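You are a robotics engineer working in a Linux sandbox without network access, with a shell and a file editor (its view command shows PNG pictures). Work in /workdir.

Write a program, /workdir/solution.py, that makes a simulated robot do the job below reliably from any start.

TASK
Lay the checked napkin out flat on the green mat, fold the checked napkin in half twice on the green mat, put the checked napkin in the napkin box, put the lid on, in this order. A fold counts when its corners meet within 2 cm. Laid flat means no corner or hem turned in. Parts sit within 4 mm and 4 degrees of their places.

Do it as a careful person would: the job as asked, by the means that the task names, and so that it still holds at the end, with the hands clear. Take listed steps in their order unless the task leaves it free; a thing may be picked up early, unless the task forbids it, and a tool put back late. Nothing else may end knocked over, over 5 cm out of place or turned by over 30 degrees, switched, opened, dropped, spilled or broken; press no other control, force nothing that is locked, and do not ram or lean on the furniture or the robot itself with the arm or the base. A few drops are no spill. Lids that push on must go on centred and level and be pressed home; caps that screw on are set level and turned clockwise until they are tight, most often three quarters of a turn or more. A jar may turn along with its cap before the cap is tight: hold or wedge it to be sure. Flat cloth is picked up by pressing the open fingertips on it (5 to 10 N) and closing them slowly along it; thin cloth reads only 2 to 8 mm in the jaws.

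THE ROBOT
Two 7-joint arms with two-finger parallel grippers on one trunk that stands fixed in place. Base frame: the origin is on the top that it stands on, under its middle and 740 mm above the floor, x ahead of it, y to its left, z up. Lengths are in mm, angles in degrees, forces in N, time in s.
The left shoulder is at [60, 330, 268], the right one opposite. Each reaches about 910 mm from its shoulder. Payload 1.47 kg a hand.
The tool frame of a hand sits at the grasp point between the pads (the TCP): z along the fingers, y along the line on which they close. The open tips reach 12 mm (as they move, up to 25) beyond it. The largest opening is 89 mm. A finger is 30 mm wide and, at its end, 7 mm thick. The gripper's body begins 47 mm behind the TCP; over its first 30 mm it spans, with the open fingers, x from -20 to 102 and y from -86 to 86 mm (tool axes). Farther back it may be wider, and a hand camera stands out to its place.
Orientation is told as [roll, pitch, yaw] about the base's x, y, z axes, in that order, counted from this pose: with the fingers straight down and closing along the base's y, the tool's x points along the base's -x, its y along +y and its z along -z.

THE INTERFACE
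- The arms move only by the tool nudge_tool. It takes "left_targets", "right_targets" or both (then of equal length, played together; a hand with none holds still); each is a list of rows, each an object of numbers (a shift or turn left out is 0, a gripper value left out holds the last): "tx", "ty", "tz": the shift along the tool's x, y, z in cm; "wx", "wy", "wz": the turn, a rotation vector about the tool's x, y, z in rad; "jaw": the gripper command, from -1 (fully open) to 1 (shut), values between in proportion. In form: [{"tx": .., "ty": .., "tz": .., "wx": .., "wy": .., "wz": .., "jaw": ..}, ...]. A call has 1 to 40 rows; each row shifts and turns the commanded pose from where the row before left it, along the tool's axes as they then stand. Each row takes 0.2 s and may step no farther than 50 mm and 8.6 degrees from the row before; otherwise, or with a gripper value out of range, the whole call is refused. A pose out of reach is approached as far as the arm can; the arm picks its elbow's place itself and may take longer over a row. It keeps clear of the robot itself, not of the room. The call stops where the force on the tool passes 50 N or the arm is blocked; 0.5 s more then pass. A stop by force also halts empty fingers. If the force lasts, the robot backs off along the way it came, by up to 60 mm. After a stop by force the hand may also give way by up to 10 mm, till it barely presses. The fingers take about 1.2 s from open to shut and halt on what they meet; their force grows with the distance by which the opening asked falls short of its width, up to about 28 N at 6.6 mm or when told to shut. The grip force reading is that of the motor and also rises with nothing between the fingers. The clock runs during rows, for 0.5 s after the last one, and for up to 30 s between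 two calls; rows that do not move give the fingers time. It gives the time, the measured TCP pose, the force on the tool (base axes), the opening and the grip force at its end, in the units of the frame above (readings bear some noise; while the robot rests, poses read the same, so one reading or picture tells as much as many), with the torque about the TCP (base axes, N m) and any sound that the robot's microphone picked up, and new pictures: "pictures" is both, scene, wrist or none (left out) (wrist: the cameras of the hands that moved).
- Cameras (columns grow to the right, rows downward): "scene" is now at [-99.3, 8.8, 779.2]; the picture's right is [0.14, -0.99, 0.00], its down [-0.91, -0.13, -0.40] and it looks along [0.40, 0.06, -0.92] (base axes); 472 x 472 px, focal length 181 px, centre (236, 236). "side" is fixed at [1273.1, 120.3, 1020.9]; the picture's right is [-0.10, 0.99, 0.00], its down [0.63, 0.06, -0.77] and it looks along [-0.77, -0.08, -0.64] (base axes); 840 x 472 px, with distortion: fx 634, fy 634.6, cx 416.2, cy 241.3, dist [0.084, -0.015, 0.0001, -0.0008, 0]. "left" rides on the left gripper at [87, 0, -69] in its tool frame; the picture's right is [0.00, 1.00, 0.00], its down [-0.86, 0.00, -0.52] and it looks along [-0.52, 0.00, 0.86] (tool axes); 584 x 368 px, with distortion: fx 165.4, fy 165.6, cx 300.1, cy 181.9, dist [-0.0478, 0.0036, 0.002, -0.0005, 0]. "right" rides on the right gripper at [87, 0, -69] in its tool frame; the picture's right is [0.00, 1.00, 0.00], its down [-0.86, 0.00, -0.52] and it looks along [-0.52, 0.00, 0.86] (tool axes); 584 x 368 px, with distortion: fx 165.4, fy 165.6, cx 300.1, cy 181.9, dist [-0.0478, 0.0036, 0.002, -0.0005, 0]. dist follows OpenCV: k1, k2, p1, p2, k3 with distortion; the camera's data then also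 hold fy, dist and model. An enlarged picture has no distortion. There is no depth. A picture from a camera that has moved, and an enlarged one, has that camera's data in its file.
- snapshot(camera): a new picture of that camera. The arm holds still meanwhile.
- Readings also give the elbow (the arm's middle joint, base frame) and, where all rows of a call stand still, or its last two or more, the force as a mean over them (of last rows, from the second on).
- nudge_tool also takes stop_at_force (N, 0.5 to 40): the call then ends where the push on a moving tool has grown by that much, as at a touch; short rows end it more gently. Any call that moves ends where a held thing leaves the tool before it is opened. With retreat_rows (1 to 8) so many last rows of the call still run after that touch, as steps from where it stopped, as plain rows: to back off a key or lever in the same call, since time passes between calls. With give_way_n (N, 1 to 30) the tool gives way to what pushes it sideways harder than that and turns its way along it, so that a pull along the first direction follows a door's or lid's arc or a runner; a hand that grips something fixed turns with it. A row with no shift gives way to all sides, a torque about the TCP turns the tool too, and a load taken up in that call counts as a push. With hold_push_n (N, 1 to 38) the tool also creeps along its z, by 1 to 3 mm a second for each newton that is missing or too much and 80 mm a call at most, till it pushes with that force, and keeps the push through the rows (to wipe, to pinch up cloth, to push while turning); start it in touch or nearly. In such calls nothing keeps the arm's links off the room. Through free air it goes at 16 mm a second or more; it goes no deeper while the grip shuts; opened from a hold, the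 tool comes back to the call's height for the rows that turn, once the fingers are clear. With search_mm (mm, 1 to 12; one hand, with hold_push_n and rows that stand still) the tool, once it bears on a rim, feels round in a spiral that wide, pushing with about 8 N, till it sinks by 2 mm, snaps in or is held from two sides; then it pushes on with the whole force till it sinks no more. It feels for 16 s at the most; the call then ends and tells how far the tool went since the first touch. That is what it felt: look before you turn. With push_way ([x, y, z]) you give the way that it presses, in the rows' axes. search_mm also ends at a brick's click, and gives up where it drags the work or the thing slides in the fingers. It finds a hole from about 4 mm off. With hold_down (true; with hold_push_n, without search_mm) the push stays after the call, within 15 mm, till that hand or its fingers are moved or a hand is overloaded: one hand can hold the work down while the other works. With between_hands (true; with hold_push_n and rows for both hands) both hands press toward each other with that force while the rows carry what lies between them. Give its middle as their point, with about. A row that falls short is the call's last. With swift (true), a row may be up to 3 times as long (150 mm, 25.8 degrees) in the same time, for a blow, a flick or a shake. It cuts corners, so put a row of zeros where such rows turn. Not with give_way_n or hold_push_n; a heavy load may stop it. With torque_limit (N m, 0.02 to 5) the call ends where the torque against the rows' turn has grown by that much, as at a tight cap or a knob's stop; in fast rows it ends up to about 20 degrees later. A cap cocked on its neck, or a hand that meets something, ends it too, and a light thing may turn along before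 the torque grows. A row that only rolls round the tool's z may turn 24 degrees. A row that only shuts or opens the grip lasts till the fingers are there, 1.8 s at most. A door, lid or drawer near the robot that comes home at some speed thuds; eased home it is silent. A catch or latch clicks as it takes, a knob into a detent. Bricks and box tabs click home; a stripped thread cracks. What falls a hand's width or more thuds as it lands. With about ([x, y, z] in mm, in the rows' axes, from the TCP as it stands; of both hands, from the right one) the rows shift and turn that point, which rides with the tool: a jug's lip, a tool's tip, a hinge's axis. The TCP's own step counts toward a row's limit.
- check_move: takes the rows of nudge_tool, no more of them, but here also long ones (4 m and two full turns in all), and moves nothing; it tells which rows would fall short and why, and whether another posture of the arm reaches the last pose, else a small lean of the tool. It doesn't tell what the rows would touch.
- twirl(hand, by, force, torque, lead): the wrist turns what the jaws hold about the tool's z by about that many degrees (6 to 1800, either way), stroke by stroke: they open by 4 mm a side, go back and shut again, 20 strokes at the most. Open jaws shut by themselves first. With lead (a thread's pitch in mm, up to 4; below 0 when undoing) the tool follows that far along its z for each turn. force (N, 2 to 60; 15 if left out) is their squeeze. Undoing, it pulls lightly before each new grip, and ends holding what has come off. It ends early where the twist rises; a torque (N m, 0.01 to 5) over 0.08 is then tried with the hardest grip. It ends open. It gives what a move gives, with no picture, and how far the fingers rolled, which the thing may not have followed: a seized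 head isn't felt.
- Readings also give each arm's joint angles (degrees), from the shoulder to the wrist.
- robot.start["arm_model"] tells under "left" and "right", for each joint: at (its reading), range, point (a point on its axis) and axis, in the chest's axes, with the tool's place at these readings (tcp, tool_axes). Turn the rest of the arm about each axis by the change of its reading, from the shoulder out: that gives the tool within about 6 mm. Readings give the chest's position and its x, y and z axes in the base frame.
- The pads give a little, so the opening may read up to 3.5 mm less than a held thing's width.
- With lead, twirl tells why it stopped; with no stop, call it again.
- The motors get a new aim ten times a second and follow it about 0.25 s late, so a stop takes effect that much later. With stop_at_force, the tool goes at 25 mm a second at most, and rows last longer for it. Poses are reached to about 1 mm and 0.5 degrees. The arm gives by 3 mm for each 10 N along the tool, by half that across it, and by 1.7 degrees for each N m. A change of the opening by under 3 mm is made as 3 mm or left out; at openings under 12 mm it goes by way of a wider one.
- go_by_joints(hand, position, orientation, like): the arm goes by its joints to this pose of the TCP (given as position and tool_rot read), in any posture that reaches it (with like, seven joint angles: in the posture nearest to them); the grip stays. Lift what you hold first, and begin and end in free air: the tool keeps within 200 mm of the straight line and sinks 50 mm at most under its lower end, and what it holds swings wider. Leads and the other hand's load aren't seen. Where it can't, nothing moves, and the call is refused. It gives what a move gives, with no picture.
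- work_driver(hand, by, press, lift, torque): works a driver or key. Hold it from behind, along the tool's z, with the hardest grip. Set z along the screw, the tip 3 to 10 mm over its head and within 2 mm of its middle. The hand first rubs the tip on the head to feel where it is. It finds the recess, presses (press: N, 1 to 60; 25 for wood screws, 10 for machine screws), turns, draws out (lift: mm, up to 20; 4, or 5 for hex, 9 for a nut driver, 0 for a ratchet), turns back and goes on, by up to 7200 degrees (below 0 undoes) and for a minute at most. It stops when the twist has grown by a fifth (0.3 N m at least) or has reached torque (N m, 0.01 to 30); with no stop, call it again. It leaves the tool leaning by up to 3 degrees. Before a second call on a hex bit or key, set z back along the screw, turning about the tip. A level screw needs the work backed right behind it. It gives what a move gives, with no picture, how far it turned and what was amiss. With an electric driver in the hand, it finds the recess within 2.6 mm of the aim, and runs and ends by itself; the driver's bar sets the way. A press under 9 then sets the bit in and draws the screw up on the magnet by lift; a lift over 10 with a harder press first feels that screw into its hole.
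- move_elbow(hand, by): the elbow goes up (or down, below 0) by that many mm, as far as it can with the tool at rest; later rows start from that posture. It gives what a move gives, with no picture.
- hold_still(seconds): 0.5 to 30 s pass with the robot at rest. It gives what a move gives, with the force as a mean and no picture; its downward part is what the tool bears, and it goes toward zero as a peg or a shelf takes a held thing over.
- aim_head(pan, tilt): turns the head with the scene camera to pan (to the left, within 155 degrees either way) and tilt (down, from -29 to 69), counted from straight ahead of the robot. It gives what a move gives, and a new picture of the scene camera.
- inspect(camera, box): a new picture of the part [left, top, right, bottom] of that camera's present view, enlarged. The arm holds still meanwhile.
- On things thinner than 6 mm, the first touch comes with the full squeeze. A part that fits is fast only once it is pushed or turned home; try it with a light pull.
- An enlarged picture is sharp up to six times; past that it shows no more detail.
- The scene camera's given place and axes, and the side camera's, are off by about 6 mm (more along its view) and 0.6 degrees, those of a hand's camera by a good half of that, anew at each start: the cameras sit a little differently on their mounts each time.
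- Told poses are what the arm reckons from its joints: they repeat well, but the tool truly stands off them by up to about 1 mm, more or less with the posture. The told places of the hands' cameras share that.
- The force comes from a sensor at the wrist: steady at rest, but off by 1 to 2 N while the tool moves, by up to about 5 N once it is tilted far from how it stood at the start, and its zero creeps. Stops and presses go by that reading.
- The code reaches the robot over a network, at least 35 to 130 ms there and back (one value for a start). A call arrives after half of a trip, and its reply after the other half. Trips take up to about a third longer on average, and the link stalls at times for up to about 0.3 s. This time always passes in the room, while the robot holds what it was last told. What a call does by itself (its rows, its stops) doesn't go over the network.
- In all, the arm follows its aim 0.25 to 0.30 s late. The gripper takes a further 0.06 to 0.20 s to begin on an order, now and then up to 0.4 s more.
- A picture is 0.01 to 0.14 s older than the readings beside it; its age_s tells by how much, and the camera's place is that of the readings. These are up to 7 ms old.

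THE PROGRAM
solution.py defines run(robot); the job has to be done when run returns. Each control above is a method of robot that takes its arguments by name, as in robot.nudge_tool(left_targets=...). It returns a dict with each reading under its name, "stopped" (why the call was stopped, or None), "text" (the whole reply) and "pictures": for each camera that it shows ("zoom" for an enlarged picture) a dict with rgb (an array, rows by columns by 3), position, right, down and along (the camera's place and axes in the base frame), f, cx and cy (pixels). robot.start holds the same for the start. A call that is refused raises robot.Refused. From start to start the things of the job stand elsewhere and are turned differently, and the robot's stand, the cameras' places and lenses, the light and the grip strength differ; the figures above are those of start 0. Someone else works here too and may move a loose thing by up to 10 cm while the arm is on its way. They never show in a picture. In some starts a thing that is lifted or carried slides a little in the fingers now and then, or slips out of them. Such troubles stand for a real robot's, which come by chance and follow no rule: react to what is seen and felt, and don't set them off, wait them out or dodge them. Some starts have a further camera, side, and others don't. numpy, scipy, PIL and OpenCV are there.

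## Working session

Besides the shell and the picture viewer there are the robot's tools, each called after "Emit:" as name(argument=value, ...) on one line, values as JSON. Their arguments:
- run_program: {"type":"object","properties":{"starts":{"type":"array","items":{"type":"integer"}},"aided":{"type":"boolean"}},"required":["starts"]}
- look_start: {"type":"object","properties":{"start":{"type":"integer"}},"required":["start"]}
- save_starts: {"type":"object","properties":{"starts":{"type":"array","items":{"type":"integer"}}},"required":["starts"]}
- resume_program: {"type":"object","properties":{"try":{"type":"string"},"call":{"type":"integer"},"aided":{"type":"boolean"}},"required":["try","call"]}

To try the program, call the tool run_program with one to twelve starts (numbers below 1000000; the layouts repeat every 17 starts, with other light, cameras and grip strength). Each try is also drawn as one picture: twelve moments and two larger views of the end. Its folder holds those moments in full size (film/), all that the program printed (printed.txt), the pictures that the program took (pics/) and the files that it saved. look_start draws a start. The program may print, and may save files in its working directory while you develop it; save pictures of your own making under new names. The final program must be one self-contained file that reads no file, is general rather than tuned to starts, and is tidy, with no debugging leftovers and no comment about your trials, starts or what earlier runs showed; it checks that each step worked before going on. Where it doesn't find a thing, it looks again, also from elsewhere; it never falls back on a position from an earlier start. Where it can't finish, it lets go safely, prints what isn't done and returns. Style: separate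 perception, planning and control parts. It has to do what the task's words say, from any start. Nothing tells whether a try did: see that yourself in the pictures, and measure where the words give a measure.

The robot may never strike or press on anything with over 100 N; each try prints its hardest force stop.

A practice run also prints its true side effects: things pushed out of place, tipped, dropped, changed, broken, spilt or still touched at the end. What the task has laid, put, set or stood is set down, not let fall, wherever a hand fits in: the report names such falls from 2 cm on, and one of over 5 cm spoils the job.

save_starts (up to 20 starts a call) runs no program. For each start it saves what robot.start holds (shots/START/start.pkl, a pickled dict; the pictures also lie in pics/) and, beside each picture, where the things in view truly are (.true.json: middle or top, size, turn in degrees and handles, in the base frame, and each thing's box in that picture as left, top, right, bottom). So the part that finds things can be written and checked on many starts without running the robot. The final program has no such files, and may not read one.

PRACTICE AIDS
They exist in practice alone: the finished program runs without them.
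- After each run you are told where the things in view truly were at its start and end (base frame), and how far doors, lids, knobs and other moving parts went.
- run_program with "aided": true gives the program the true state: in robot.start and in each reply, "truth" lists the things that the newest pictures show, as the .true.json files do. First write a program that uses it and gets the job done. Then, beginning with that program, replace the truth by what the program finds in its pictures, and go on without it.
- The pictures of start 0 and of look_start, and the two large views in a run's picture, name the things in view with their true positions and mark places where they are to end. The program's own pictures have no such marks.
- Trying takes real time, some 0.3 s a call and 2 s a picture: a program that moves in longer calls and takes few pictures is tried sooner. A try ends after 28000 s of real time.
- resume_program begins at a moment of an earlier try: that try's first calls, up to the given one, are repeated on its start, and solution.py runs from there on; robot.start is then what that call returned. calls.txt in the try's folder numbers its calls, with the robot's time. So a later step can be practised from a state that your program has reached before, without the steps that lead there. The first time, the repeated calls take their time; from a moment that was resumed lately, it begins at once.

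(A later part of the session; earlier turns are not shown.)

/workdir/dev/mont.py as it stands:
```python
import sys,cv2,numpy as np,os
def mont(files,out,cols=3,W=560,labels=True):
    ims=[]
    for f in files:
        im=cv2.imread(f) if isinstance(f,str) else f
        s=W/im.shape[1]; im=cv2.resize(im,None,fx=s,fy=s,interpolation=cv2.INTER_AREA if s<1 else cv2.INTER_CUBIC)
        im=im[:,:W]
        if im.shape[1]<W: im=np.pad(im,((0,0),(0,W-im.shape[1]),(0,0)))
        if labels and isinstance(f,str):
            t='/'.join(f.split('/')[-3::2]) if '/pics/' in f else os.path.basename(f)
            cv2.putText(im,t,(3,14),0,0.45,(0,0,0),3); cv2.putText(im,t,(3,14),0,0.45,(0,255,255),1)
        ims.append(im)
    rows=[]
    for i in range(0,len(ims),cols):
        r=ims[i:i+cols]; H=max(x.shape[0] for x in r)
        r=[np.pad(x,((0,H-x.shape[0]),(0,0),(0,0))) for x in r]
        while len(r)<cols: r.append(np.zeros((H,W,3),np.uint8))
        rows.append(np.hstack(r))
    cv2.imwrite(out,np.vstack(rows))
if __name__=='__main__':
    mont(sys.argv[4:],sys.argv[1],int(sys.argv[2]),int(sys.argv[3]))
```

Emit:
run_program(starts=[7,3,6,9], aided=true)

```text
start 7: the program ran to its end; ended at 57 s after 29 calls; force stops 0; side effects: gift napkin is still touched; picture: runs/003_start7/film.png
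truly, at the start (base frame, mm): checked napkin middle [375.0, -5.0, 21.0], its own corners [[469.0, -28.0, 4.0], [386.0, 41.0, 1.0], [404.0, 44.0, 28.0], [352.0, -124.0, 5.0]], 22% lying open; green mat top [415.0, 0.0, 0.0], turned 90.0 degrees; napkin box top [516.0, 263.0, 4.0], turned -10.0 degrees; napkin box middle [516.0, 263.0, 20.0], turned -10.0 degrees; bow lid middle [467.0, -303.0, 22.0], turned 89.0 degrees
truly, at the end (base frame, mm): checked napkin middle [387.0, -12.0, 388.0], its own corners [[444.0, 14.0, 507.0], [417.0, -4.0, 338.0], [411.0, -45.0, 226.0], [410.0, -75.0, 300.0]], 8% lying open; green mat top [415.0, 0.0, 0.0], turned 90.0 degrees; napkin box top [516.0, 263.0, 4.0], turned -10.0 degrees; napkin box middle [516.0, 263.0, 20.0], turned -10.0 degrees; bow lid middle [467.0, -303.0, 22.0], turned 89.0 degrees
 0.0, -0.1] F[0.2, 0.2, -0.2] o88.7 g0.1 r:[229.2, -100.6, 33.6] [0.2, -0.3, -0.3] F[0.1, 0.2, -0.1] o0.0 g20.5 
[18 38s clk 30.7]  l:[329.8, 480.2, 329.9] [0.0, 0.0, -0.1] F[0.2, 0.3, -0.2] o88.7 g0.1 r:[230.7, -100.2, 150.3] [0.0, 0.1, 0.1] F[0.2, 0.3, 0.1] o0.0 g20.5 
[19 41s clk 32.7]  l:[329.8, 480.4, 329.9] [0.0, 0.0, -0.1] F[0.1, 0.2, -0.2] o88.7 g0.1 r:[452.0, -23.7, 109.6] [-0.2, -0.2, -13.6] F[0.0, 0.3, 0.2] o50.0 g0.1 
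[20 44s clk 34.1]  l:[329.7, 480.3, 329.9] [0.0, 0.0, -0.1] F[0.2, 0.4, -0.3] o88.7 g0.1 r:[450.8, -23.2, 29.8] [0.2, 0.0, -14.1] F[0.1, 0.0, 0.4] o50.0 g0.1 
[21 50s clk 35.4]  l:[329.8, 480.3, 329.9] [0.0, 0.0, -0.1] F[0.1, 0.2, -0.1] o88.7 g0.1 r:[450.6, -23.5, 24.7] [0.3, 0.0, -14.0] F[-0.1, 0.1, 0.8] o50.0 g0.0 
[22 113s clk 48.2]  l:[329.7, 480.3, 329.9] [0.0, 0.0, -0.1] F[0.2, 0.4, -0.3] o88.7 g0.0 r:[452.0, -22.8, 26.1] [0.4, 0.0, -14.2] F[0.1, 0.3, 4.9] o3.6 g7.7 
[23 142s clk 51.8]  l:[329.7, 480.4, 329.8] [0.0, 0.0, -0.1] F[0.1, 0.5, -0.2] o88.7 g0.0 r:[422.1, -0.6, 520.1] [-0.2, 0.1, -0.5] F[0.0, 0.4, 0.0] o3.6 g7.5 
[24 149s clk 53.1]  l:[329.7, 480.4, 329.9] [0.0, 0.0, -0.1] F[0.3, 0.2, -0.2] o88.7 g0.1 r:[422.1, -0.7, 519.7] [-0.2, 0.2, -0.5] F[0.2, 0.3, 0.0] o3.6 g7.1 
   corners [[449.0, 6.0, 505.0], [417.0, -3.0, 336.0], [395.0, -46.0, 225.0], [386.0, -68.0, 298.0]] 0.08 top 530.0
[25 150s clk 53.1]  l:[329.7, 480.4, 329.9] [0.0, 0.0, -0.1] F[0.3, 0.2, -0.2] o88.7 g0.1 r:[422.1, -0.7, 519.7] [-0.2, 0.2, -0.5] F[0.2, 0.3, 0.0] o3.6 g7.1 
   corners [[449.0, 6.0, 505.0], [419.0, -4.0, 336.0], [400.0, -42.0, 224.0], [383.0, -71.0, 299.0]] 0.08 top 530.0
[26 152s clk 53.1]  l:[329.7, 480.4, 329.9] [0.0, 0.0, -0.1] F[0.3, 0.2, -0.2] o88.7 g0.1 r:[422.1, -0.7, 519.7] [-0.2, 0.2, -0.5] F[0.2, 0.3, 0.0] o3.6 g7.1 
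[27 162s clk 55.6]  l:[420.3, 329.8, 250.1] [-60.0, -0.2, -0.1] F[0.0, 0.3, -0.3] o88.7 g0.1 r:[422.2, -0.8, 519.9] [-0.2, 0.2, -0.5] F[0.0, 0.3, -0.2] o3.6 g6.9 
   corners [[449.0, 6.0, 505.0], [417.0, -2.0, 336.0], [398.0, -42.0, 224.0], [389.0, -67.0, 298.0]] 0.08 top 530.0
[28 169s clk 57.0]  l:[420.3, 329.9, 250.3] [-59.9, -0.2, 0.0] F[-0.2, 0.4, -0.1] o88.7 g0.1 r:[420.5, -1.4, 522.8] [0.0, -0.1, 18.3] F[0.1, 0.3, 0.2] o3.6 g7.5 
   corners [[444.0, 14.0, 508.0], [416.0, -4.0, 339.0], [410.0, -47.0, 227.0], [411.0, -75.0, 300.0]] 0.08 top 533.0
[29 171s clk 57.0]  l:[420.3, 329.9, 250.3] [-59.9, -0.2, 0.0] F[-0.2, 0.4, -0.1] o88.7 g0.1 r:[420.5, -1.4, 522.8] [0.0, -0.1, 18.3] F[0.1, 0.3, 0.2] o3.6 g7.5

start 3: the program ran to its end; ended at 18 s after 12 calls; force stops 0; side effects: gift napkin is still touched; picture: runs/003_start3/film.png
truly, at the start (base frame, mm): checked napkin middle [316.0, 19.0, 19.0], its own corners [[391.0, -25.0, 1.0], [338.0, 65.0, 1.0], [356.0, 58.0, 36.0], [243.0, -88.0, 6.0]], 22% lying open; green mat top [315.0, 0.0, 0.0], turned 90.0 degrees; napkin box top [345.0, 248.0, 4.0], turned -158.0 degrees; napkin box middle [345.0, 248.0, 20.0], turned -158.0 degrees; bow lid middle [368.0, -260.0, 22.0], turned -38.0 degrees
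truly, at the end (base frame, mm): checked napkin middle [379.0, -9.0, 440.0], its own corners [[433.0, 25.0, 494.0], [385.0, -19.0, 435.0], [420.0, -2.0, 282.0], [391.0, -77.0, 343.0]], 10% lying open; green mat top [315.0, 0.0, 0.0], turned 90.0 degrees; napkin box top [345.0, 248.0, 4.0], turned -158.0 degrees; napkin box middle [345.0, 248.0, 20.0], turned -158.0 degrees; bow lid middle [368.0, -260.0, 22.0], turned -38.0 degrees
   corners [[391.0, -25.0, 1.0], [338.0, 65.0, 1.0], [356.0, 58.0, 36.0], [243.0, -88.0, 6.0]] 0.22 top 60.0
[1 1s clk 1.0]  l:[330.0, 479.9, 329.4] [0.1, -0.2, 0.0] F[0.5, 0.3, 0.1] o88.7 g0.1 r:[460.3, 47.3, 248.3] [0.0, 0.0, 0.0] F[-0.1, 0.2, -0.1] o88.7 g0.2 
[2 3s clk 2.6]  l:[330.2, 480.0, 329.5] [0.1, 0.0, 0.0] F[0.4, 0.1, 0.1] o88.7 g0.1 r:[376.1, -15.8, 110.6] [0.0, -0.2, -30.5] F[-0.4, 0.6, -0.3] o49.9 g0.2 
[3 8s clk 4.0]  l:[330.2, 480.0, 329.6] [0.1, 0.0, 0.0] F[0.5, 0.0, 0.3] o88.7 g0.1 r:[374.2, -15.8, 29.3] [-0.1, 0.3, -30.4] F[-0.2, 0.4, 0.2] o49.9 g0.0 
[4 14s clk 5.2]  l:[330.2, 480.0, 329.6] [0.1, 0.0, 0.0] F[0.5, -0.1, 0.2] o88.7 g0.1 r:[374.6, -15.3, 25.8] [0.0, 0.3, -30.3] F[-0.2, 0.0, 3.5] o49.9 g1.2 
[5 38s clk 9.2]  l:[330.2, 480.0, 329.6] [0.1, 0.0, 0.0] F[0.4, 0.3, 0.1] o88.7 g0.1 r:[375.4, -14.8, 29.8] [0.1, 0.1, -30.1] F[0.5, 0.8, 3.8] o4.3 g27.8 
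[6 80s clk 12.8]  l:[330.2, 479.9, 329.6] [0.1, 0.0, 0.0] F[0.5, -0.1, 0.4] o88.7 g0.1 r:[418.3, -2.6, 524.0] [-0.1, 0.0, -1.5] F[0.4, 0.0, -0.4] o4.1 g28.2 
[7 89s clk 14.1]  l:[330.2, 480.0, 329.6] [0.1, 0.0, 0.0] F[0.6, 0.1, 0.2] o88.7 g0.0 r:[418.4, -2.2, 523.7] [-0.1, 0.0, -1.5] F[0.2, -0.3, -0.4] o4.1 g27.4 
   corners [[441.0, 20.0, 492.0], [383.0, -8.0, 434.0], [424.0, -4.0, 282.0], [374.0, -66.0, 342.0]] 0.09 top 537.0
[8 91s clk 14.1]  l:[330.2, 480.0, 329.6] [0.1, 0.0, 0.0] F[0.6, 0.1, 0.2] o88.7 g0.0 r:[418.4, -2.2, 523.7] [-0.1, 0.0, -1.5] F[0.2, -0.3, -0.4] o4.1 g27.4 
   corners [[441.0, 20.0, 492.0], [383.0, -8.0, 434.0], [423.0, -3.0, 282.0], [374.0, -66.0, 342.0]] 0.09 top 537.0
[9 94s clk 14.1]  l:[330.2, 480.0, 329.6] [0.1, 0.0, 0.0] F[0.6, 0.1, 0.2] o88.7 g0.0 r:[418.4, -2.2, 523.7] [-0.1, 0.0, -1.5] F[0.2, -0.3, -0.4] o4.1 g27.4 
[10 112s clk 16.6]  l:[419.8, 329.6, 250.6] [-60.0, 0.2, 0.0] F[1.8, 0.2, 0.4] o88.7 g0.0 r:[418.4, -2.2, 523.6] [-0.1, 0.0, -1.5] F[0.0, -0.1, -0.4] o4.1 g28.4 
   corners [[441.0, 20.0, 492.0], [383.0, -8.0, 433.0], [424.0, -3.0, 282.0], [373.0, -67.0, 343.0]] 0.09 top 537.0
[11 121s clk 17.9]  l:[419.8, 329.9, 250.7] [-60.0, 0.1, 0.2] F[1.8, 0.9, 0.7] o88.7 g0.1 r:[417.4, -3.0, 525.0] [0.0, 0.0, 13.9] F[-0.1, 0.2, 0.0] o4.1 g27.5 
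   corners [[433.0, 25.0, 494.0], [386.0, -18.0, 435.0], [424.0, -2.0, 282.0], [389.0, -76.0, 343.0]] 0.09 top 538.0
[12 123s clk 17.9]  l:[419.8, 329.9, 250.7] [-60.0, 0.1, 0.2] F[1.8, 0.9, 0.7] o88.7 g0.1 r:[417.4, -3.0, 525.0] [0.0, 0.0, 13.9] F[-0.1, 0.2, 0.0] o4.1 g27.5

start 6: the program ran to its end; ended at 20 s after 12 calls; force stops 0; side effects: gift napkin is still touched; picture: runs/003_start6/film.png
truly, at the start (base frame, mm): checked napkin middle [474.0, -90.0, 19.0], its own corners [[555.0, -121.0, 1.0], [481.0, -41.0, 1.0], [477.0, -62.0, 49.0], [447.0, -227.0, 1.0]], 23% lying open; green mat top [415.0, -150.0, 0.0], turned 90.0 degrees; napkin box top [416.0, 122.0, 4.0], turned -102.0 degrees; napkin box middle [416.0, 122.0, 20.0], turned -102.0 degrees; bow lid middle [394.0, -446.0, 22.0], turned 91.0 degrees
truly, at the end (base frame, mm): checked napkin middle [383.0, -16.0, 409.0], its own corners [[443.0, 2.0, 518.0], [444.0, 10.0, 378.0], [364.0, -9.0, 208.0], [441.0, -31.0, 330.0]], 9% lying open; green mat top [415.0, -150.0, 0.0], turned 90.0 degrees; napkin box top [416.0, 122.0, 4.0], turned -102.0 degrees; napkin box middle [416.0, 122.0, 20.0], turned -102.0 degrees; bow lid middle [394.0, -446.0, 22.0], turned 91.0 degrees
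   corners [[555.0, -121.0, 1.0], [481.0, -41.0, 1.0], [477.0, -62.0, 49.0], [447.0, -227.0, 1.0]] 0.23 top 57.0
[1 1s clk 1.7]  l:[329.2, 480.6, 330.2] [-0.1, -0.2, 0.1] F[-0.2, -0.2, 0.0] o89.0 g0.1 r:[389.8, -36.6, 287.2] [0.0, 0.0, 0.0] F[-0.2, 0.2, 0.1] o89.0 g0.0 
[2 3s clk 4.0]  l:[329.3, 480.3, 329.9] [-0.1, 0.0, 0.1] F[-0.1, -0.2, 0.1] o89.0 g0.1 r:[538.3, -115.1, 110.2] [0.1, 0.0, -21.0] F[0.1, -0.1, 0.3] o49.9 g0.1 
[3 6s clk 5.5]  l:[329.2, 480.3, 329.9] [-0.1, 0.0, 0.1] F[-0.1, 0.0, 0.1] o89.0 g0.1 r:[538.2, -114.4, 29.6] [0.1, 0.0, -20.9] F[0.2, 0.0, 0.4] o49.9 g0.0 
[4 12s clk 6.8]  l:[329.2, 480.3, 329.9] [-0.1, 0.0, 0.1] F[0.1, 0.0, 0.2] o89.0 g0.1 r:[538.2, -114.6, 24.2] [0.2, 0.0, -20.9] F[0.2, 0.1, 0.6] o49.9 g0.1 
[5 28s clk 10.8]  l:[329.2, 480.3, 329.9] [-0.1, 0.0, 0.1] F[0.0, 0.1, 0.1] o89.0 g0.0 r:[539.1, -113.8, 25.9] [-0.1, -0.2, -20.8] F[-0.9, -0.8, 5.2] o3.5 g27.8 
[6 59s clk 14.6]  l:[329.2, 480.3, 329.9] [0.0, 0.0, 0.1] F[0.0, 0.0, 0.1] o89.0 g0.0 r:[424.6, -6.2, 521.6] [-0.1, 0.1, -1.2] F[-0.1, 0.2, -0.1] o3.5 g27.8 
[7 67s clk 15.9]  l:[329.2, 480.3, 329.9] [-0.1, 0.0, 0.1] F[0.0, -0.2, 0.1] o89.0 g0.0 r:[425.1, -6.2, 521.4] [-0.1, 0.1, -1.2] F[0.0, 0.1, 0.0] o3.5 g27.6 
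   corners [[447.0, -4.0, 515.0], [448.0, 4.0, 376.0], [369.0, 2.0, 207.0], [433.0, -35.0, 329.0]] 0.09 top 541.0
[8 69s clk 15.9]  l:[329.2, 480.3, 329.9] [-0.1, 0.0, 0.1] F[0.0, -0.2, 0.1] o89.0 g0.0 r:[425.1, -6.2, 521.4] [-0.1, 0.1, -1.2] F[0.0, 0.1, 0.0] o3.5 g27.6 
   corners [[447.0, -4.0, 515.0], [448.0, 3.0, 376.0], [365.0, 3.0, 207.0], [433.0, -36.0, 329.0]] 0.09 top 541.0
[9 72s clk 15.9]  l:[329.2, 480.3, 329.9] [-0.1, 0.0, 0.1] F[0.0, -0.2, 0.1] o89.0 g0.0 r:[425.1, -6.2, 521.4] [-0.1, 0.1, -1.2] F[0.0, 0.1, 0.0] o3.5 g27.6 
[10 87s clk 18.5]  l:[420.0, 329.6, 249.9] [-59.8, -0.1, -0.1] F[-0.1, -0.5, 0.2] o89.0 g0.1 r:[425.1, -6.2, 521.7] [0.0, 0.0, -1.2] F[0.1, -0.1, 0.3] o3.5 g27.4 
   corners [[447.0, -4.0, 516.0], [447.0, 4.0, 376.0], [366.0, 2.0, 207.0], [433.0, -35.0, 329.0]] 0.09 top 542.0
[11 96s clk 19.7]  l:[419.6, 330.1, 249.9] [-59.7, -0.2, 0.0] F[-0.3, -0.3, -0.3] o89.0 g0.0 r:[423.0, -6.0, 523.1] [0.4, 0.0, 17.7] F[0.2, -0.1, -0.2] o3.5 g28.0 
   corners [[443.0, 3.0, 518.0], [439.0, 15.0, 378.0], [366.0, -21.0, 208.0], [440.0, -24.0, 330.0]] 0.09 top 544.0
[12 98s clk 19.7]  l:[419.6, 330.1, 249.9] [-59.7, -0.2, 0.0] F[-0.3, -0.3, -0.3] o89.0 g0.0 r:[423.0, -6.0, 523.1] [0.4, 0.0, 17.7] F[0.2, -0.1, -0.2] o3.5 g28.0

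start 9: the program ran to its end; ended at 19 s after 12 calls; force stops 0; side effects: gift napkin is still touched; picture: runs/003_start9/film.png
truly, at the start (base frame, mm): checked napkin middle [324.0, -57.0, 23.0], its own corners [[401.0, -113.0, 1.0], [350.0, -38.0, 0.0], [375.0, -25.0, 16.0], [212.0, -136.0, 1.0]], 21% lying open; green mat top [315.0, -50.0, 0.0], turned 90.0 degrees; napkin box top [337.0, 121.0, 4.0], turned 168.0 degrees; napkin box middle [337.0, 121.0, 20.0], turned 168.0 degrees; bow lid middle [318.0, -288.0, 22.0], turned 57.0 degrees
truly, at the end (base frame, mm): checked napkin middle [385.0, -1.0, 415.0], its own corners [[435.0, 1.0, 510.0], [389.0, -26.0, 346.0], [378.0, 53.0, 234.0], [384.0, -54.0, 322.0]], 12% lying open; green mat top [315.0, -50.0, 0.0], turned 90.0 degrees; napkin box top [337.0, 121.0, 4.0], turned 168.0 degrees; napkin box middle [337.0, 121.0, 20.0], turned 168.0 degrees; bow lid middle [318.0, -288.0, 22.0], turned 57.0 degrees
   corners [[401.0, -113.0, 1.0], [350.0, -38.0, 0.0], [375.0, -25.0, 16.0], [212.0, -136.0, 1.0]] 0.21 top 63.0
[1 1s clk 1.1]  l:[329.5, 480.1, 329.8] [-0.1, -0.1, 0.0] F[0.1, 0.0, 0.2] o88.8 g0.1 r:[457.0, 72.7, 277.1] [0.0, 0.0, 0.0] F[-0.1, -0.1, 0.0] o88.8 g0.2 
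[2 2s clk 3.1]  l:[329.8, 479.6, 330.0] [0.0, 0.0, 0.0] F[0.0, -0.2, 0.2] o88.8 g0.0 r:[386.6, -102.6, 110.1] [-0.1, -0.1, -36.0] F[0.1, 0.0, 0.0] o50.0 g0.0 
[3 5s clk 4.5]  l:[329.8, 479.6, 330.1] [0.0, 0.0, 0.0] F[0.0, -0.1, 0.1] o88.8 g0.0 r:[386.3, -102.0, 29.9] [-0.1, 0.0, -36.0] F[-0.1, -0.1, 0.2] o50.0 g0.0 
[4 8s clk 5.8]  l:[329.8, 479.7, 330.0] [0.0, 0.0, 0.0] F[0.0, -0.2, 0.3] o88.8 g0.0 r:[386.4, -102.1, 24.6] [-0.1, 0.0, -36.0] F[0.0, -0.4, 2.9] o50.0 g0.6 
[5 30s clk 10.2]  l:[329.8, 479.6, 330.0] [0.0, 0.0, 0.0] F[-0.1, -0.2, 0.2] o88.8 g0.1 r:[387.2, -101.4, 27.1] [0.2, 0.1, -36.1] F[-0.6, -1.1, 6.6] o3.2 g28.1 
[6 60s clk 13.8]  l:[329.9, 479.6, 330.0] [0.0, 0.0, 0.0] F[0.0, -0.2, 0.2] o88.8 g0.0 r:[417.7, -4.1, 524.7] [0.0, 0.3, -1.3] F[0.1, 0.2, -0.3] o3.2 g27.9 
[7 68s clk 15.1]  l:[329.8, 479.6, 330.0] [0.0, 0.0, 0.0] F[0.0, -0.1, 0.3] o88.8 g0.0 r:[417.9, -4.2, 524.6] [0.0, 0.2, -1.4] F[-0.1, 0.1, -0.2] o3.2 g27.3 
   corners [[436.0, -4.0, 509.0], [386.0, -22.0, 346.0], [388.0, 57.0, 232.0], [372.0, -50.0, 322.0]] 0.12 top 538.0
[8 70s clk 15.1]  l:[329.8, 479.6, 330.0] [0.0, 0.0, 0.0] F[0.0, -0.1, 0.3] o88.8 g0.0 r:[417.9, -4.2, 524.6] [0.0, 0.2, -1.4] F[-0.1, 0.1, -0.2] o3.2 g27.3 
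   corners [[436.0, -4.0, 509.0], [385.0, -22.0, 346.0], [388.0, 57.0, 232.0], [372.0, -49.0, 322.0]] 0.12 top 538.0
[9 72s clk 15.1]  l:[329.8, 479.6, 330.0] [0.0, 0.0, 0.0] F[0.0, -0.1, 0.3] o88.8 g0.0 r:[417.9, -4.2, 524.6] [0.0, 0.2, -1.4] F[-0.1, 0.1, -0.2] o3.2 g27.3 
[10 86s clk 17.6]  l:[420.5, 329.7, 249.9] [-60.0, 0.0, -0.1] F[-0.3, -3.7, -0.4] o88.8 g0.1 r:[418.0, -4.1, 524.8] [0.0, 0.2, -1.4] F[0.1, -0.1, -0.3] o3.2 g27.7 
   corners [[436.0, -4.0, 509.0], [385.0, -21.0, 346.0], [388.0, 58.0, 232.0], [373.0, -49.0, 323.0]] 0.12 top 539.0
[11 95s clk 18.8]  l:[420.3, 330.2, 250.2] [-59.9, -0.1, 0.1] F[-0.3, -3.4, 0.4] o88.8 g0.1 r:[417.1, -4.1, 525.9] [0.1, 0.1, 13.8] F[-0.1, -0.1, -0.2] o3.2 g27.9 
   corners [[435.0, 1.0, 510.0], [390.0, -28.0, 346.0], [372.0, 52.0, 234.0], [385.0, -58.0, 323.0]] 0.12 top 539.0
[12 97s clk 18.8]  l:[420.3, 330.2, 250.2] [-59.9, -0.1, 0.1] F[-0.3, -3.4, 0.4] o88.8 g0.1 r:[417.1, -4.1, 525.9] [0.1, 0.1, 13.8] F[-0.1, -0.1, -0.2] o3.2 g27.9
```

```bash
cd /workdir; ls runs; cat runs/*003*/printed.txt | sed 's/l:.*r:/r:/' | cut -c1-220; tail -qn1 runs/00[3-6]*/printed.txt | cut -c1-40
```

```text
002_start7
003_start3
003_start6
003_start7
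003_start9
   corners [[391.0, -25.0, 1.0], [338.0, 65.0, 1.0], [356.0, 58.0, 36.0], [243.0, -88.0, 6.0]] 0.22 top 60.0
[1 1s clk 1.0]  r:[460.3, 47.3, 248.3] [0.0, 0.0, 0.0] F[-0.1, 0.2, -0.1] o88.7 g0.2 
[2 3s clk 2.6]  r:[376.1, -15.8, 110.6] [0.0, -0.2, -30.5] F[-0.4, 0.6, -0.3] o49.9 g0.2 
[3 8s clk 4.0]  r:[374.2, -15.8, 29.3] [-0.1, 0.3, -30.4] F[-0.2, 0.4, 0.2] o49.9 g0.0 
[4 14s clk 5.2]  r:[374.6, -15.3, 25.8] [0.0, 0.3, -30.3] F[-0.2, 0.0, 3.5] o49.9 g1.2 
[5 38s clk 9.2]  r:[375.4, -14.8, 29.8] [0.1, 0.1, -30.1] F[0.5, 0.8, 3.8] o4.3 g27.8 
[6 80s clk 12.8]  r:[418.3, -2.6, 524.0] [-0.1, 0.0, -1.5] F[0.4, 0.0, -0.4] o4.1 g28.2 
[7 89s clk 14.1]  r:[418.4, -2.2, 523.7] [-0.1, 0.0, -1.5] F[0.2, -0.3, -0.4] o4.1 g27.4 
   corners [[441.0, 20.0, 492.0], [383.0, -8.0, 434.0], [424.0, -4.0, 282.0], [374.0, -66.0, 342.0]] 0.09 top 537.0
[8 91s clk 14.1]  r:[418.4, -2.2, 523.7] [-0.1, 0.0, -1.5] F[0.2, -0.3, -0.4] o4.1 g27.4 
   corners [[441.0, 20.0, 492.0], [383.0, -8.0, 434.0], [423.0, -3.0, 282.0], [374.0, -66.0, 342.0]] 0.09 top 537.0
[9 94s clk 14.1]  r:[418.4, -2.2, 523.7] [-0.1, 0.0, -1.5] F[0.2, -0.3, -0.4] o4.1 g27.4 
[10 112s clk 16.6]  r:[418.4, -2.2, 523.6] [-0.1, 0.0, -1.5] F[0.0, -0.1, -0.4] o4.1 g28.4 
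   corners [[441.0, 20.0, 492.0], [383.0, -8.0, 433.0], [424.0, -3.0, 282.0], [373.0, -67.0, 343.0]] 0.09 top 537.0
[11 121s clk 17.9]  r:[417.4, -3.0, 525.0] [0.0, 0.0, 13.9] F[-0.1, 0.2, 0.0] o4.1 g27.5 
   corners [[433.0, 25.0, 494.0], [386.0, -18.0, 435.0], [424.0, -2.0, 282.0], [389.0, -76.0, 343.0]] 0.09 top 538.0
[12 123s clk 17.9]  r:[417.4, -3.0, 525.0] [0.0, 0.0, 13.9] F[-0.1, 0.2, 0.0] o4.1 g27.5 
   corners [[555.0, -121.0, 1.0], [481.0, -41.0, 1.0], [477.0, -62.0, 49.0], [447.0, -227.0, 1.0]] 0.23 top 57.0
[1 1s clk 1.7]  r:[389.8, -36.6, 287.2] [0.0, 0.0, 0.0] F[-0.2, 0.2, 0.1] o89.0 g0.0 
[2 3s clk 4.0]  r:[538.3, -115.1, 110.2] [0.1, 0.0, -21.0] F[0.1, -0.1, 0.3] o49.9 g0.1 
[3 6s clk 5.5]  r:[538.2, -114.4, 29.6] [0.1, 0.0, -20.9] F[0.2, 0.0, 0.4] o49.9 g0.0 
[4 12s clk 6.8]  r:[538.2, -114.6, 24.2] [0.2, 0.0, -20.9] F[0.2, 0.1, 0.6] o49.9 g0.1 
[5 28s clk 10.8]  r:[539.1, -113.8, 25.9] [-0.1, -0.2, -20.8] F[-0.9, -0.8, 5.2] o3.5 g27.8 
[6 59s clk 14.6]  r:[424.6, -6.2, 521.6] [-0.1, 0.1, -1.2] F[-0.1, 0.2, -0.1] o3.5 g27.8 
[7 67s clk 15.9]  r:[425.1, -6.2, 521.4] [-0.1, 0.1, -1.2] F[0.0, 0.1, 0.0] o3.5 g27.6 
   corners [[447.0, -4.0, 515.0], [448.0, 4.0, 376.0], [369.0, 2.0, 207.0], [433.0, -35.0, 329.0]] 0.09 top 541.0
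[8 69s clk 15.9]  r:[425.1, -6.2, 521.4] [-0.1, 0.1, -1.2] F[0.0, 0.1, 0.0] o3.5 g27.6 
   corners [[447.0, -4.0, 515.0], [448.0, 3.0, 376.0], [365.0, 3.0, 207.0], [433.0, -36.0, 329.0]] 0.09 top 541.0
[9 72s clk 15.9]  r:[425.1, -6.2, 521.4] [-0.1, 0.1, -1.2] F[0.0, 0.1, 0.0] o3.5 g27.6 
[10 87s clk 18.5]  r:[425.1, -6.2, 521.7] [0.0, 0.0, -1.2] F[0.1, -0.1, 0.3] o3.5 g27.4 
   corners [[447.0, -4.0, 516.0], [447.0, 4.0, 376.0], [366.0, 2.0, 207.0], [433.0, -35.0, 329.0]] 0.09 top 542.0
[11 96s clk 19.7]  r:[423.0, -6.0, 523.1] [0.4, 0.0, 17.7] F[0.2, -0.1, -0.2] o3.5 g28.0 
   corners [[443.0, 3.0, 518.0], [439.0, 15.0, 378.0], [366.0, -21.0, 208.0], [440.0, -24.0, 330.0]] 0.09 top 544.0
[12 98s clk 19.7]  r:[423.0, -6.0, 523.1] [0.4, 0.0, 17.7] F[0.2, -0.1, -0.2] o3.5 g28.0 
   corners [[469.0, -28.0, 4.0], [386.0, 41.0, 1.0], [404.0, 44.0, 28.0], [352.0, -124.0, 5.0]] 0.22 top 58.0
[1 1s clk 1.1]  r:[455.0, 82.3, 278.2] [-0.1, 0.0, 0.1] F[0.0, 0.0, -0.1] o88.7 g0.1 
[2 3s clk 3.7]  r:[229.8, -99.8, 100.3] [0.0, -0.1, 0.1] F[0.0, 0.4, 0.4] o88.7 g0.1 
[3 4s clk 5.8]  r:[229.6, -99.4, 33.8] [0.0, 0.0, 0.1] F[-0.2, 0.3, 0.2] o88.7 g0.1 
[4 9s clk 9.0] touch 89 r:[230.2, -99.7, 12.3] [-0.1, 0.0, 0.1] F[0.0, 0.0, 0.5] o88.7 g0.2 stopped in row 13 (right hand): the force on the tool changed by as much as was asked; the commanded pose now lies on the row's 
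[5 10s clk 9.8]  r:[229.6, -99.8, 33.8] [0.1, 0.2, -0.3] F[0.4, 0.6, 0.0] o88.7 g0.0 
[6 13s clk 11.7]  r:[230.0, -100.4, 34.0] [0.2, -0.2, 0.2] F[0.0, 0.1, 0.0] o59.9 g0.0 
[7 16s clk 14.0] touch 60 r:[230.5, -100.0, 21.1] [0.1, -0.2, 0.2] F[0.5, 0.3, 0.9] o59.9 g0.0 stopped in row 8 (right hand): the force on the tool changed by as much as was asked; the commanded pose now lies on the row'
[8 18s clk 14.9]  r:[229.8, -100.0, 33.8] [0.1, 0.3, -0.3] F[-0.1, 0.3, 0.3] o59.9 g0.1 
[9 20s clk 16.8]  r:[229.8, -99.9, 33.7] [-0.3, -0.3, 0.2] F[-0.1, 0.4, 0.1] o40.0 g0.1 
[10 23s clk 18.8] touch 40 r:[230.3, -99.6, 24.2] [-0.3, -0.3, 0.2] F[0.2, -0.2, 1.0] o40.0 g0.0 stopped in row 7 (right hand): the force on the tool changed by as much as was asked; the commanded pose now lies on the ro
[11 24s clk 19.7]  r:[229.3, -101.2, 33.5] [0.2, -0.2, 0.2] F[0.4, 0.1, -0.1] o40.0 g0.0 
[12 27s clk 21.6]  r:[230.7, -99.2, 34.3] [0.1, 0.2, -0.3] F[0.1, 0.0, 0.3] o20.0 g0.2 
[13 29s clk 23.5] touch 20 r:[230.7, -99.1, 24.9] [0.1, 0.2, -0.3] F[0.0, 0.3, 0.7] o20.0 g0.2 stopped in row 7 (right hand): the force on the tool changed by as much as was asked; the commanded pose now lies on the row'
[14 31s clk 24.4]  r:[229.6, -100.9, 33.6] [-0.4, 0.1, 0.2] F[-0.2, 0.0, 0.0] o20.0 g0.0 
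[15 33s clk 26.3]  r:[230.4, -99.0, 35.0] [0.1, 0.2, 0.2] F[0.3, 0.1, 0.0] o0.0 g20.7 
[16 35s clk 28.3] touch 0 r:[230.4, -99.2, 24.3] [0.1, 0.2, 0.2] F[0.2, 0.3, 0.4] o0.0 g20.1 stopped in row 7 (right hand): the force on the tool changed by as much as was asked; the commanded pose now lies on the row's 
[17 36s clk 29.2]  r:[229.2, -100.6, 33.6] [0.2, -0.3, -0.3] F[0.1, 0.2, -0.1] o0.0 g20.5 
[18 38s clk 30.7]  r:[230.7, -100.2, 150.3] [0.0, 0.1, 0.1] F[0.2, 0.3, 0.1] o0.0 g20.5 
[19 41s clk 32.7]  r:[452.0, -23.7, 109.6] [-0.2, -0.2, -13.6] F[0.0, 0.3, 0.2] o50.0 g0.1 
[20 44s clk 34.1]  r:[450.8, -23.2, 29.8] [0.2, 0.0, -14.1] F[0.1, 0.0, 0.4] o50.0 g0.1 
[21 50s clk 35.4]  r:[450.6, -23.5, 24.7] [0.3, 0.0, -14.0] F[-0.1, 0.1, 0.8] o50.0 g0.0 
[22 113s clk 48.2]  r:[452.0, -22.8, 26.1] [0.4, 0.0, -14.2] F[0.1, 0.3, 4.9] o3.6 g7.7 
[23 142s clk 51.8]  r:[422.1, -0.6, 520.1] [-0.2, 0.1, -0.5] F[0.0, 0.4, 0.0] o3.6 g7.5 
[24 149s clk 53.1]  r:[422.1, -0.7, 519.7] [-0.2, 0.2, -0.5] F[0.2, 0.3, 0.0] o3.6 g7.1 
   corners [[449.0, 6.0, 505.0], [417.0, -3.0, 336.0], [395.0, -46.0, 225.0], [386.0, -68.0, 298.0]] 0.08 top 530.0
[25 150s clk 53.1]  r:[422.1, -0.7, 519.7] [-0.2, 0.2, -0.5] F[0.2, 0.3, 0.0] o3.6 g7.1 
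   corners [[449.0, 6.0, 505.0], [419.0, -4.0, 336.0], [400.0, -42.0, 224.0], [383.0, -71.0, 299.0]] 0.08 top 530.0
[26 152s clk 53.1]  r:[422.1, -0.7, 519.7] [-0.2, 0.2, -0.5] F[0.2, 0.3, 0.0] o3.6 g7.1 
[27 162s clk 55.6]  r:[422.2, -0.8, 519.9] [-0.2, 0.2, -0.5] F[0.0, 0.3, -0.2] o3.6 g6.9 
   corners [[449.0, 6.0, 505.0], [417.0, -2.0, 336.0], [398.0, -42.0, 224.0], [389.0, -67.0, 298.0]] 0.08 top 530.0
[28 169s clk 57.0]  r:[420.5, -1.4, 522.8] [0.0, -0.1, 18.3] F[0.1, 0.3, 0.2] o3.6 g7.5 
   corners [[444.0, 14.0, 508.0], [416.0, -4.0, 339.0], [410.0, -47.0, 227.0], [411.0, -75.0, 300.0]] 0.08 top 533.0
[29 171s clk 57.0]  r:[420.5, -1.4, 522.8] [0.0, -0.1, 18.3] F[0.1, 0.3, 0.2] o3.6 g7.5 
   corners [[401.0, -113.0, 1.0], [350.0, -38.0, 0.0], [375.0, -25.0, 16.0], [212.0, -136.0, 1.0]] 0.21 top 63.0
[1 1s clk 1.1]  r:[457.0, 72.7, 277.1] [0.0, 0.0, 0.0] F[-0.1, -0.1, 0.0] o88.8 g0.2 
[2 2s clk 3.1]  r:[386.6, -102.6, 110.1] [-0.1, -0.1, -36.0] F[0.1, 0.0, 0.0] o50.0 g0.0 
[3 5s clk 4.5]  r:[386.3, -102.0, 29.9] [-0.1, 0.0, -36.0] F[-0.1, -0.1, 0.2] o50.0 g0.0 
[4 8s clk 5.8]  r:[386.4, -102.1, 24.6] [-0.1, 0.0, -36.0] F[0.0, -0.4, 2.9] o50.0 g0.6 
[5 30s clk 10.2]  r:[387.2, -101.4, 27.1] [0.2, 0.1, -36.1] F[-0.6, -1.1, 6.6] o3.2 g28.1 
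[6 60s clk 13.8]  r:[417.7, -4.1, 524.7] [0.0, 0.3, -1.3] F[0.1, 0.2, -0.3] o3.2 g27.9 
[7 68s clk 15.1]  r:[417.9, -4.2, 524.6] [0.0, 0.2, -1.4] F[-0.1, 0.1, -0.2] o3.2 g27.3 
   corners [[436.0, -4.0, 509.0], [386.0, -22.0, 346.0], [388.0, 57.0, 232.0], [372.0, -50.0, 322.0]] 0.12 top 538.0
[8 70s clk 15.1]  r:[417.9, -4.2, 524.6] [0.0, 0.2, -1.4] F[-0.1, 0.1, -0.2] o3.2 g27.3 
   corners [[436.0, -4.0, 509.0], [385.0, -22.0, 346.0], [388.0, 57.0, 232.0], [372.0, -49.0, 322.0]] 0.12 top 538.0
[9 72s clk 15.1]  r:[417.9, -4.2, 524.6] [0.0, 0.2, -1.4] F[-0.1, 0.1, -0.2] o3.2 g27.3 
[10 86s clk 17.6]  r:[418.0, -4.1, 524.8] [0.0, 0.2, -1.4] F[0.1, -0.1, -0.3] o3.2 g27.7 
   corners [[436.0, -4.0, 509.0], [385.0, -21.0, 346.0], [388.0, 58.0, 232.0], [373.0, -49.0, 323.0]] 0.12 top 539.0
[11 95s clk 18.8]  r:[417.1, -4.1, 525.9] [0.1, 0.1, 13.8] F[-0.1, -0.1, -0.2] o3.2 g27.9 
   corners [[435.0, 1.0, 510.0], [390.0, -28.0, 346.0], [372.0, 52.0, 234.0], [385.0, -58.0, 323.0]] 0.12 top 539.0
[12 97s clk 18.8]  r:[417.1, -4.1, 525.9] [0.1, 0.1, 13.8] F[-0.1, -0.1, -0.2] o3.2 g27.9 
[12 123s clk 17.9]  l:[419.8, 329.9, 250
[12 98s clk 19.7]  l:[419.6, 330.1, 249.
[29 171s clk 57.0]  l:[420.3, 329.9, 250
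[12 97s clk 18.8]  l:[420.3, 330.2, 250.
```

```bash
cd /workdir; ls runs/003_start6/pics | grep png | tr '\n' ' '; python3 dev/mont.py v/m.png 4 450 $(for s in 3 6 9; do P=runs/003_start$s/pics; echo $P/005_right.png $P/008_zoom.png $P/009_side.png $P/010_left.png; done) $(P=runs/003_start7/pics; echo $P/022_right.png $P/025_zoom.png $P/026_side.png $P/027_left.png)
```

```text
000_left.png 000_right.png 000_scene.png 000_side.png 006_right.png 009_scene.png 010_zoom.png 011_side.png 012_left.png 013_right.png 014_side.png [ WARN:0@0.010] global loadsave.cpp:275 findDecoder imread_('runs/003_start3/pics/005_right.png'): can't open/read file: check file path/integrity
Traceback (most recent call last):
  File "/workdir/dev/mont.py", line 21, in <module>
    mont(sys.argv[4:],sys.argv[1],int(sys.argv[2]),int(sys.argv[3]))
    ~~~~^^^^^^^^^^^^^^^^^^^^^^^^^^^^^^^^^^^^^^^^^^^^^^^^^^^^^^^^^^^^
  File "/workdir/dev/mont.py", line 6, in mont
    s=W/im.shape[1]; im=cv2.resize(im,None,fx=s,fy=s,interpolation=cv2.INTER_AREA if s<1 else cv2.INTER_CUBIC)
        ^^^^^^^^
AttributeError: 'NoneType' object has no attribute 'shape'
```

View /workdir/v/m.png

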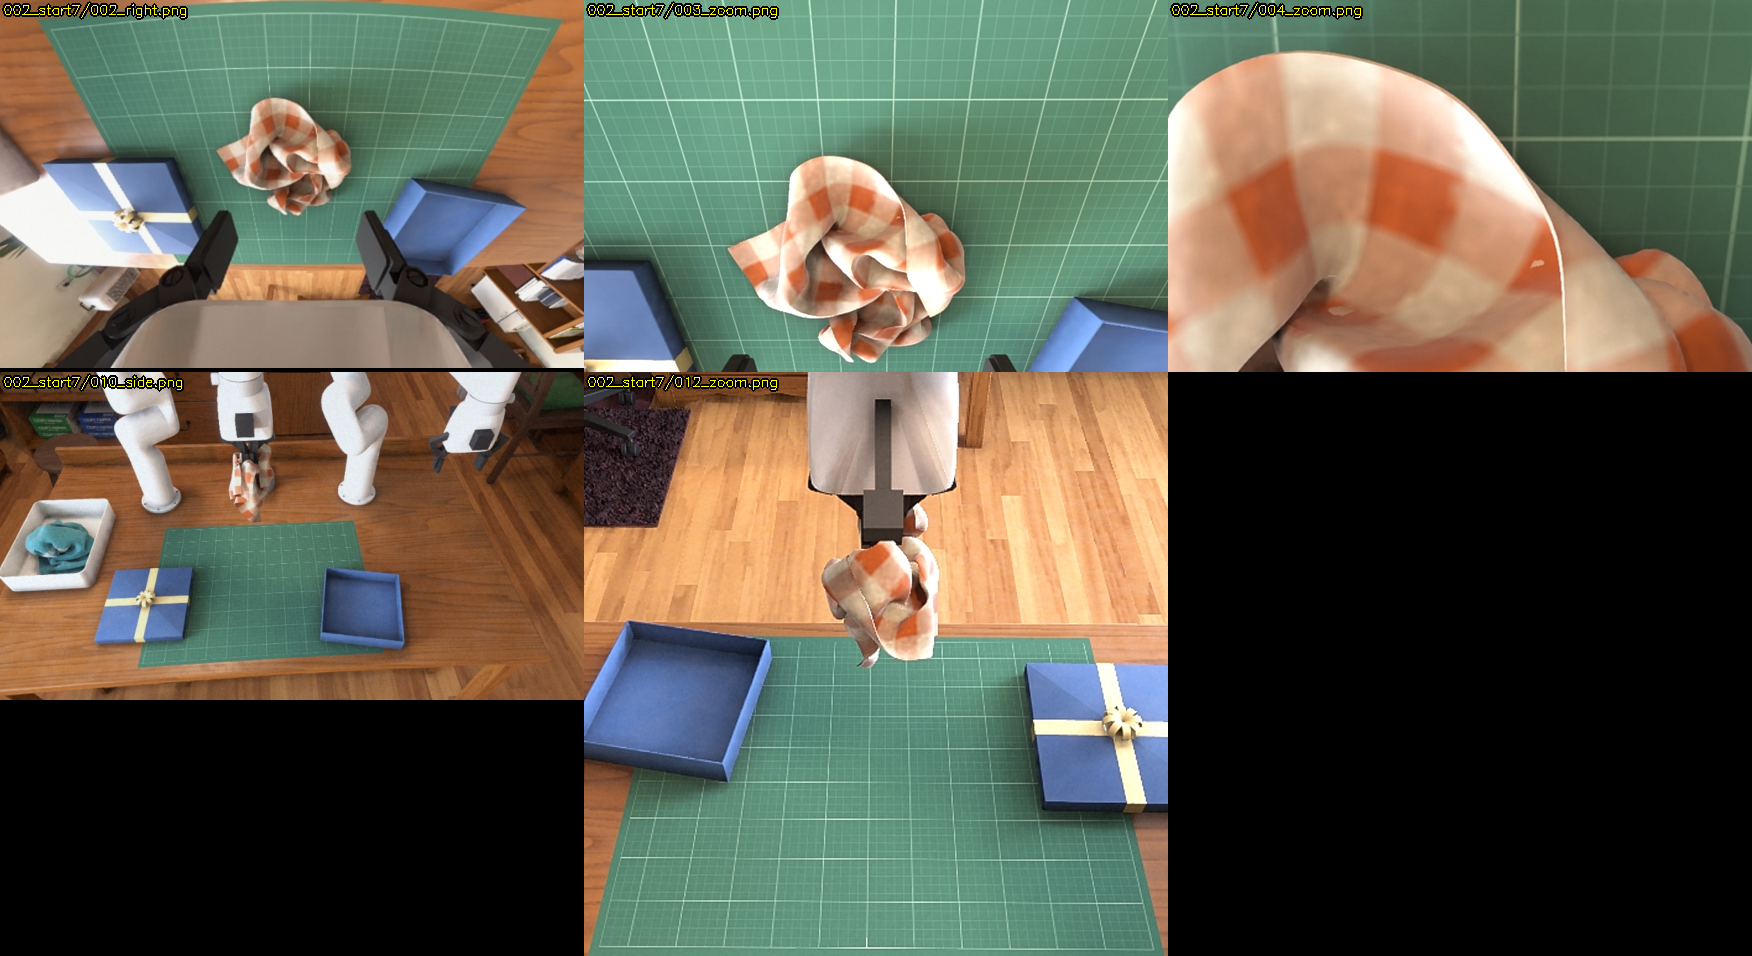

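```bash
cd /workdir; python3 dev/mont.py v/m.png 4 420 $(for s in 3 6 9 7; do P=runs/003_start$s/pics; ls $P/*_right.png | sed -n 2p; ls $P/*_zoom.png; ls $P/*_side.png | sed -n 2p;  ls $P/*_left.png | sed -n 2p; done)
```

```text
(no output)
```

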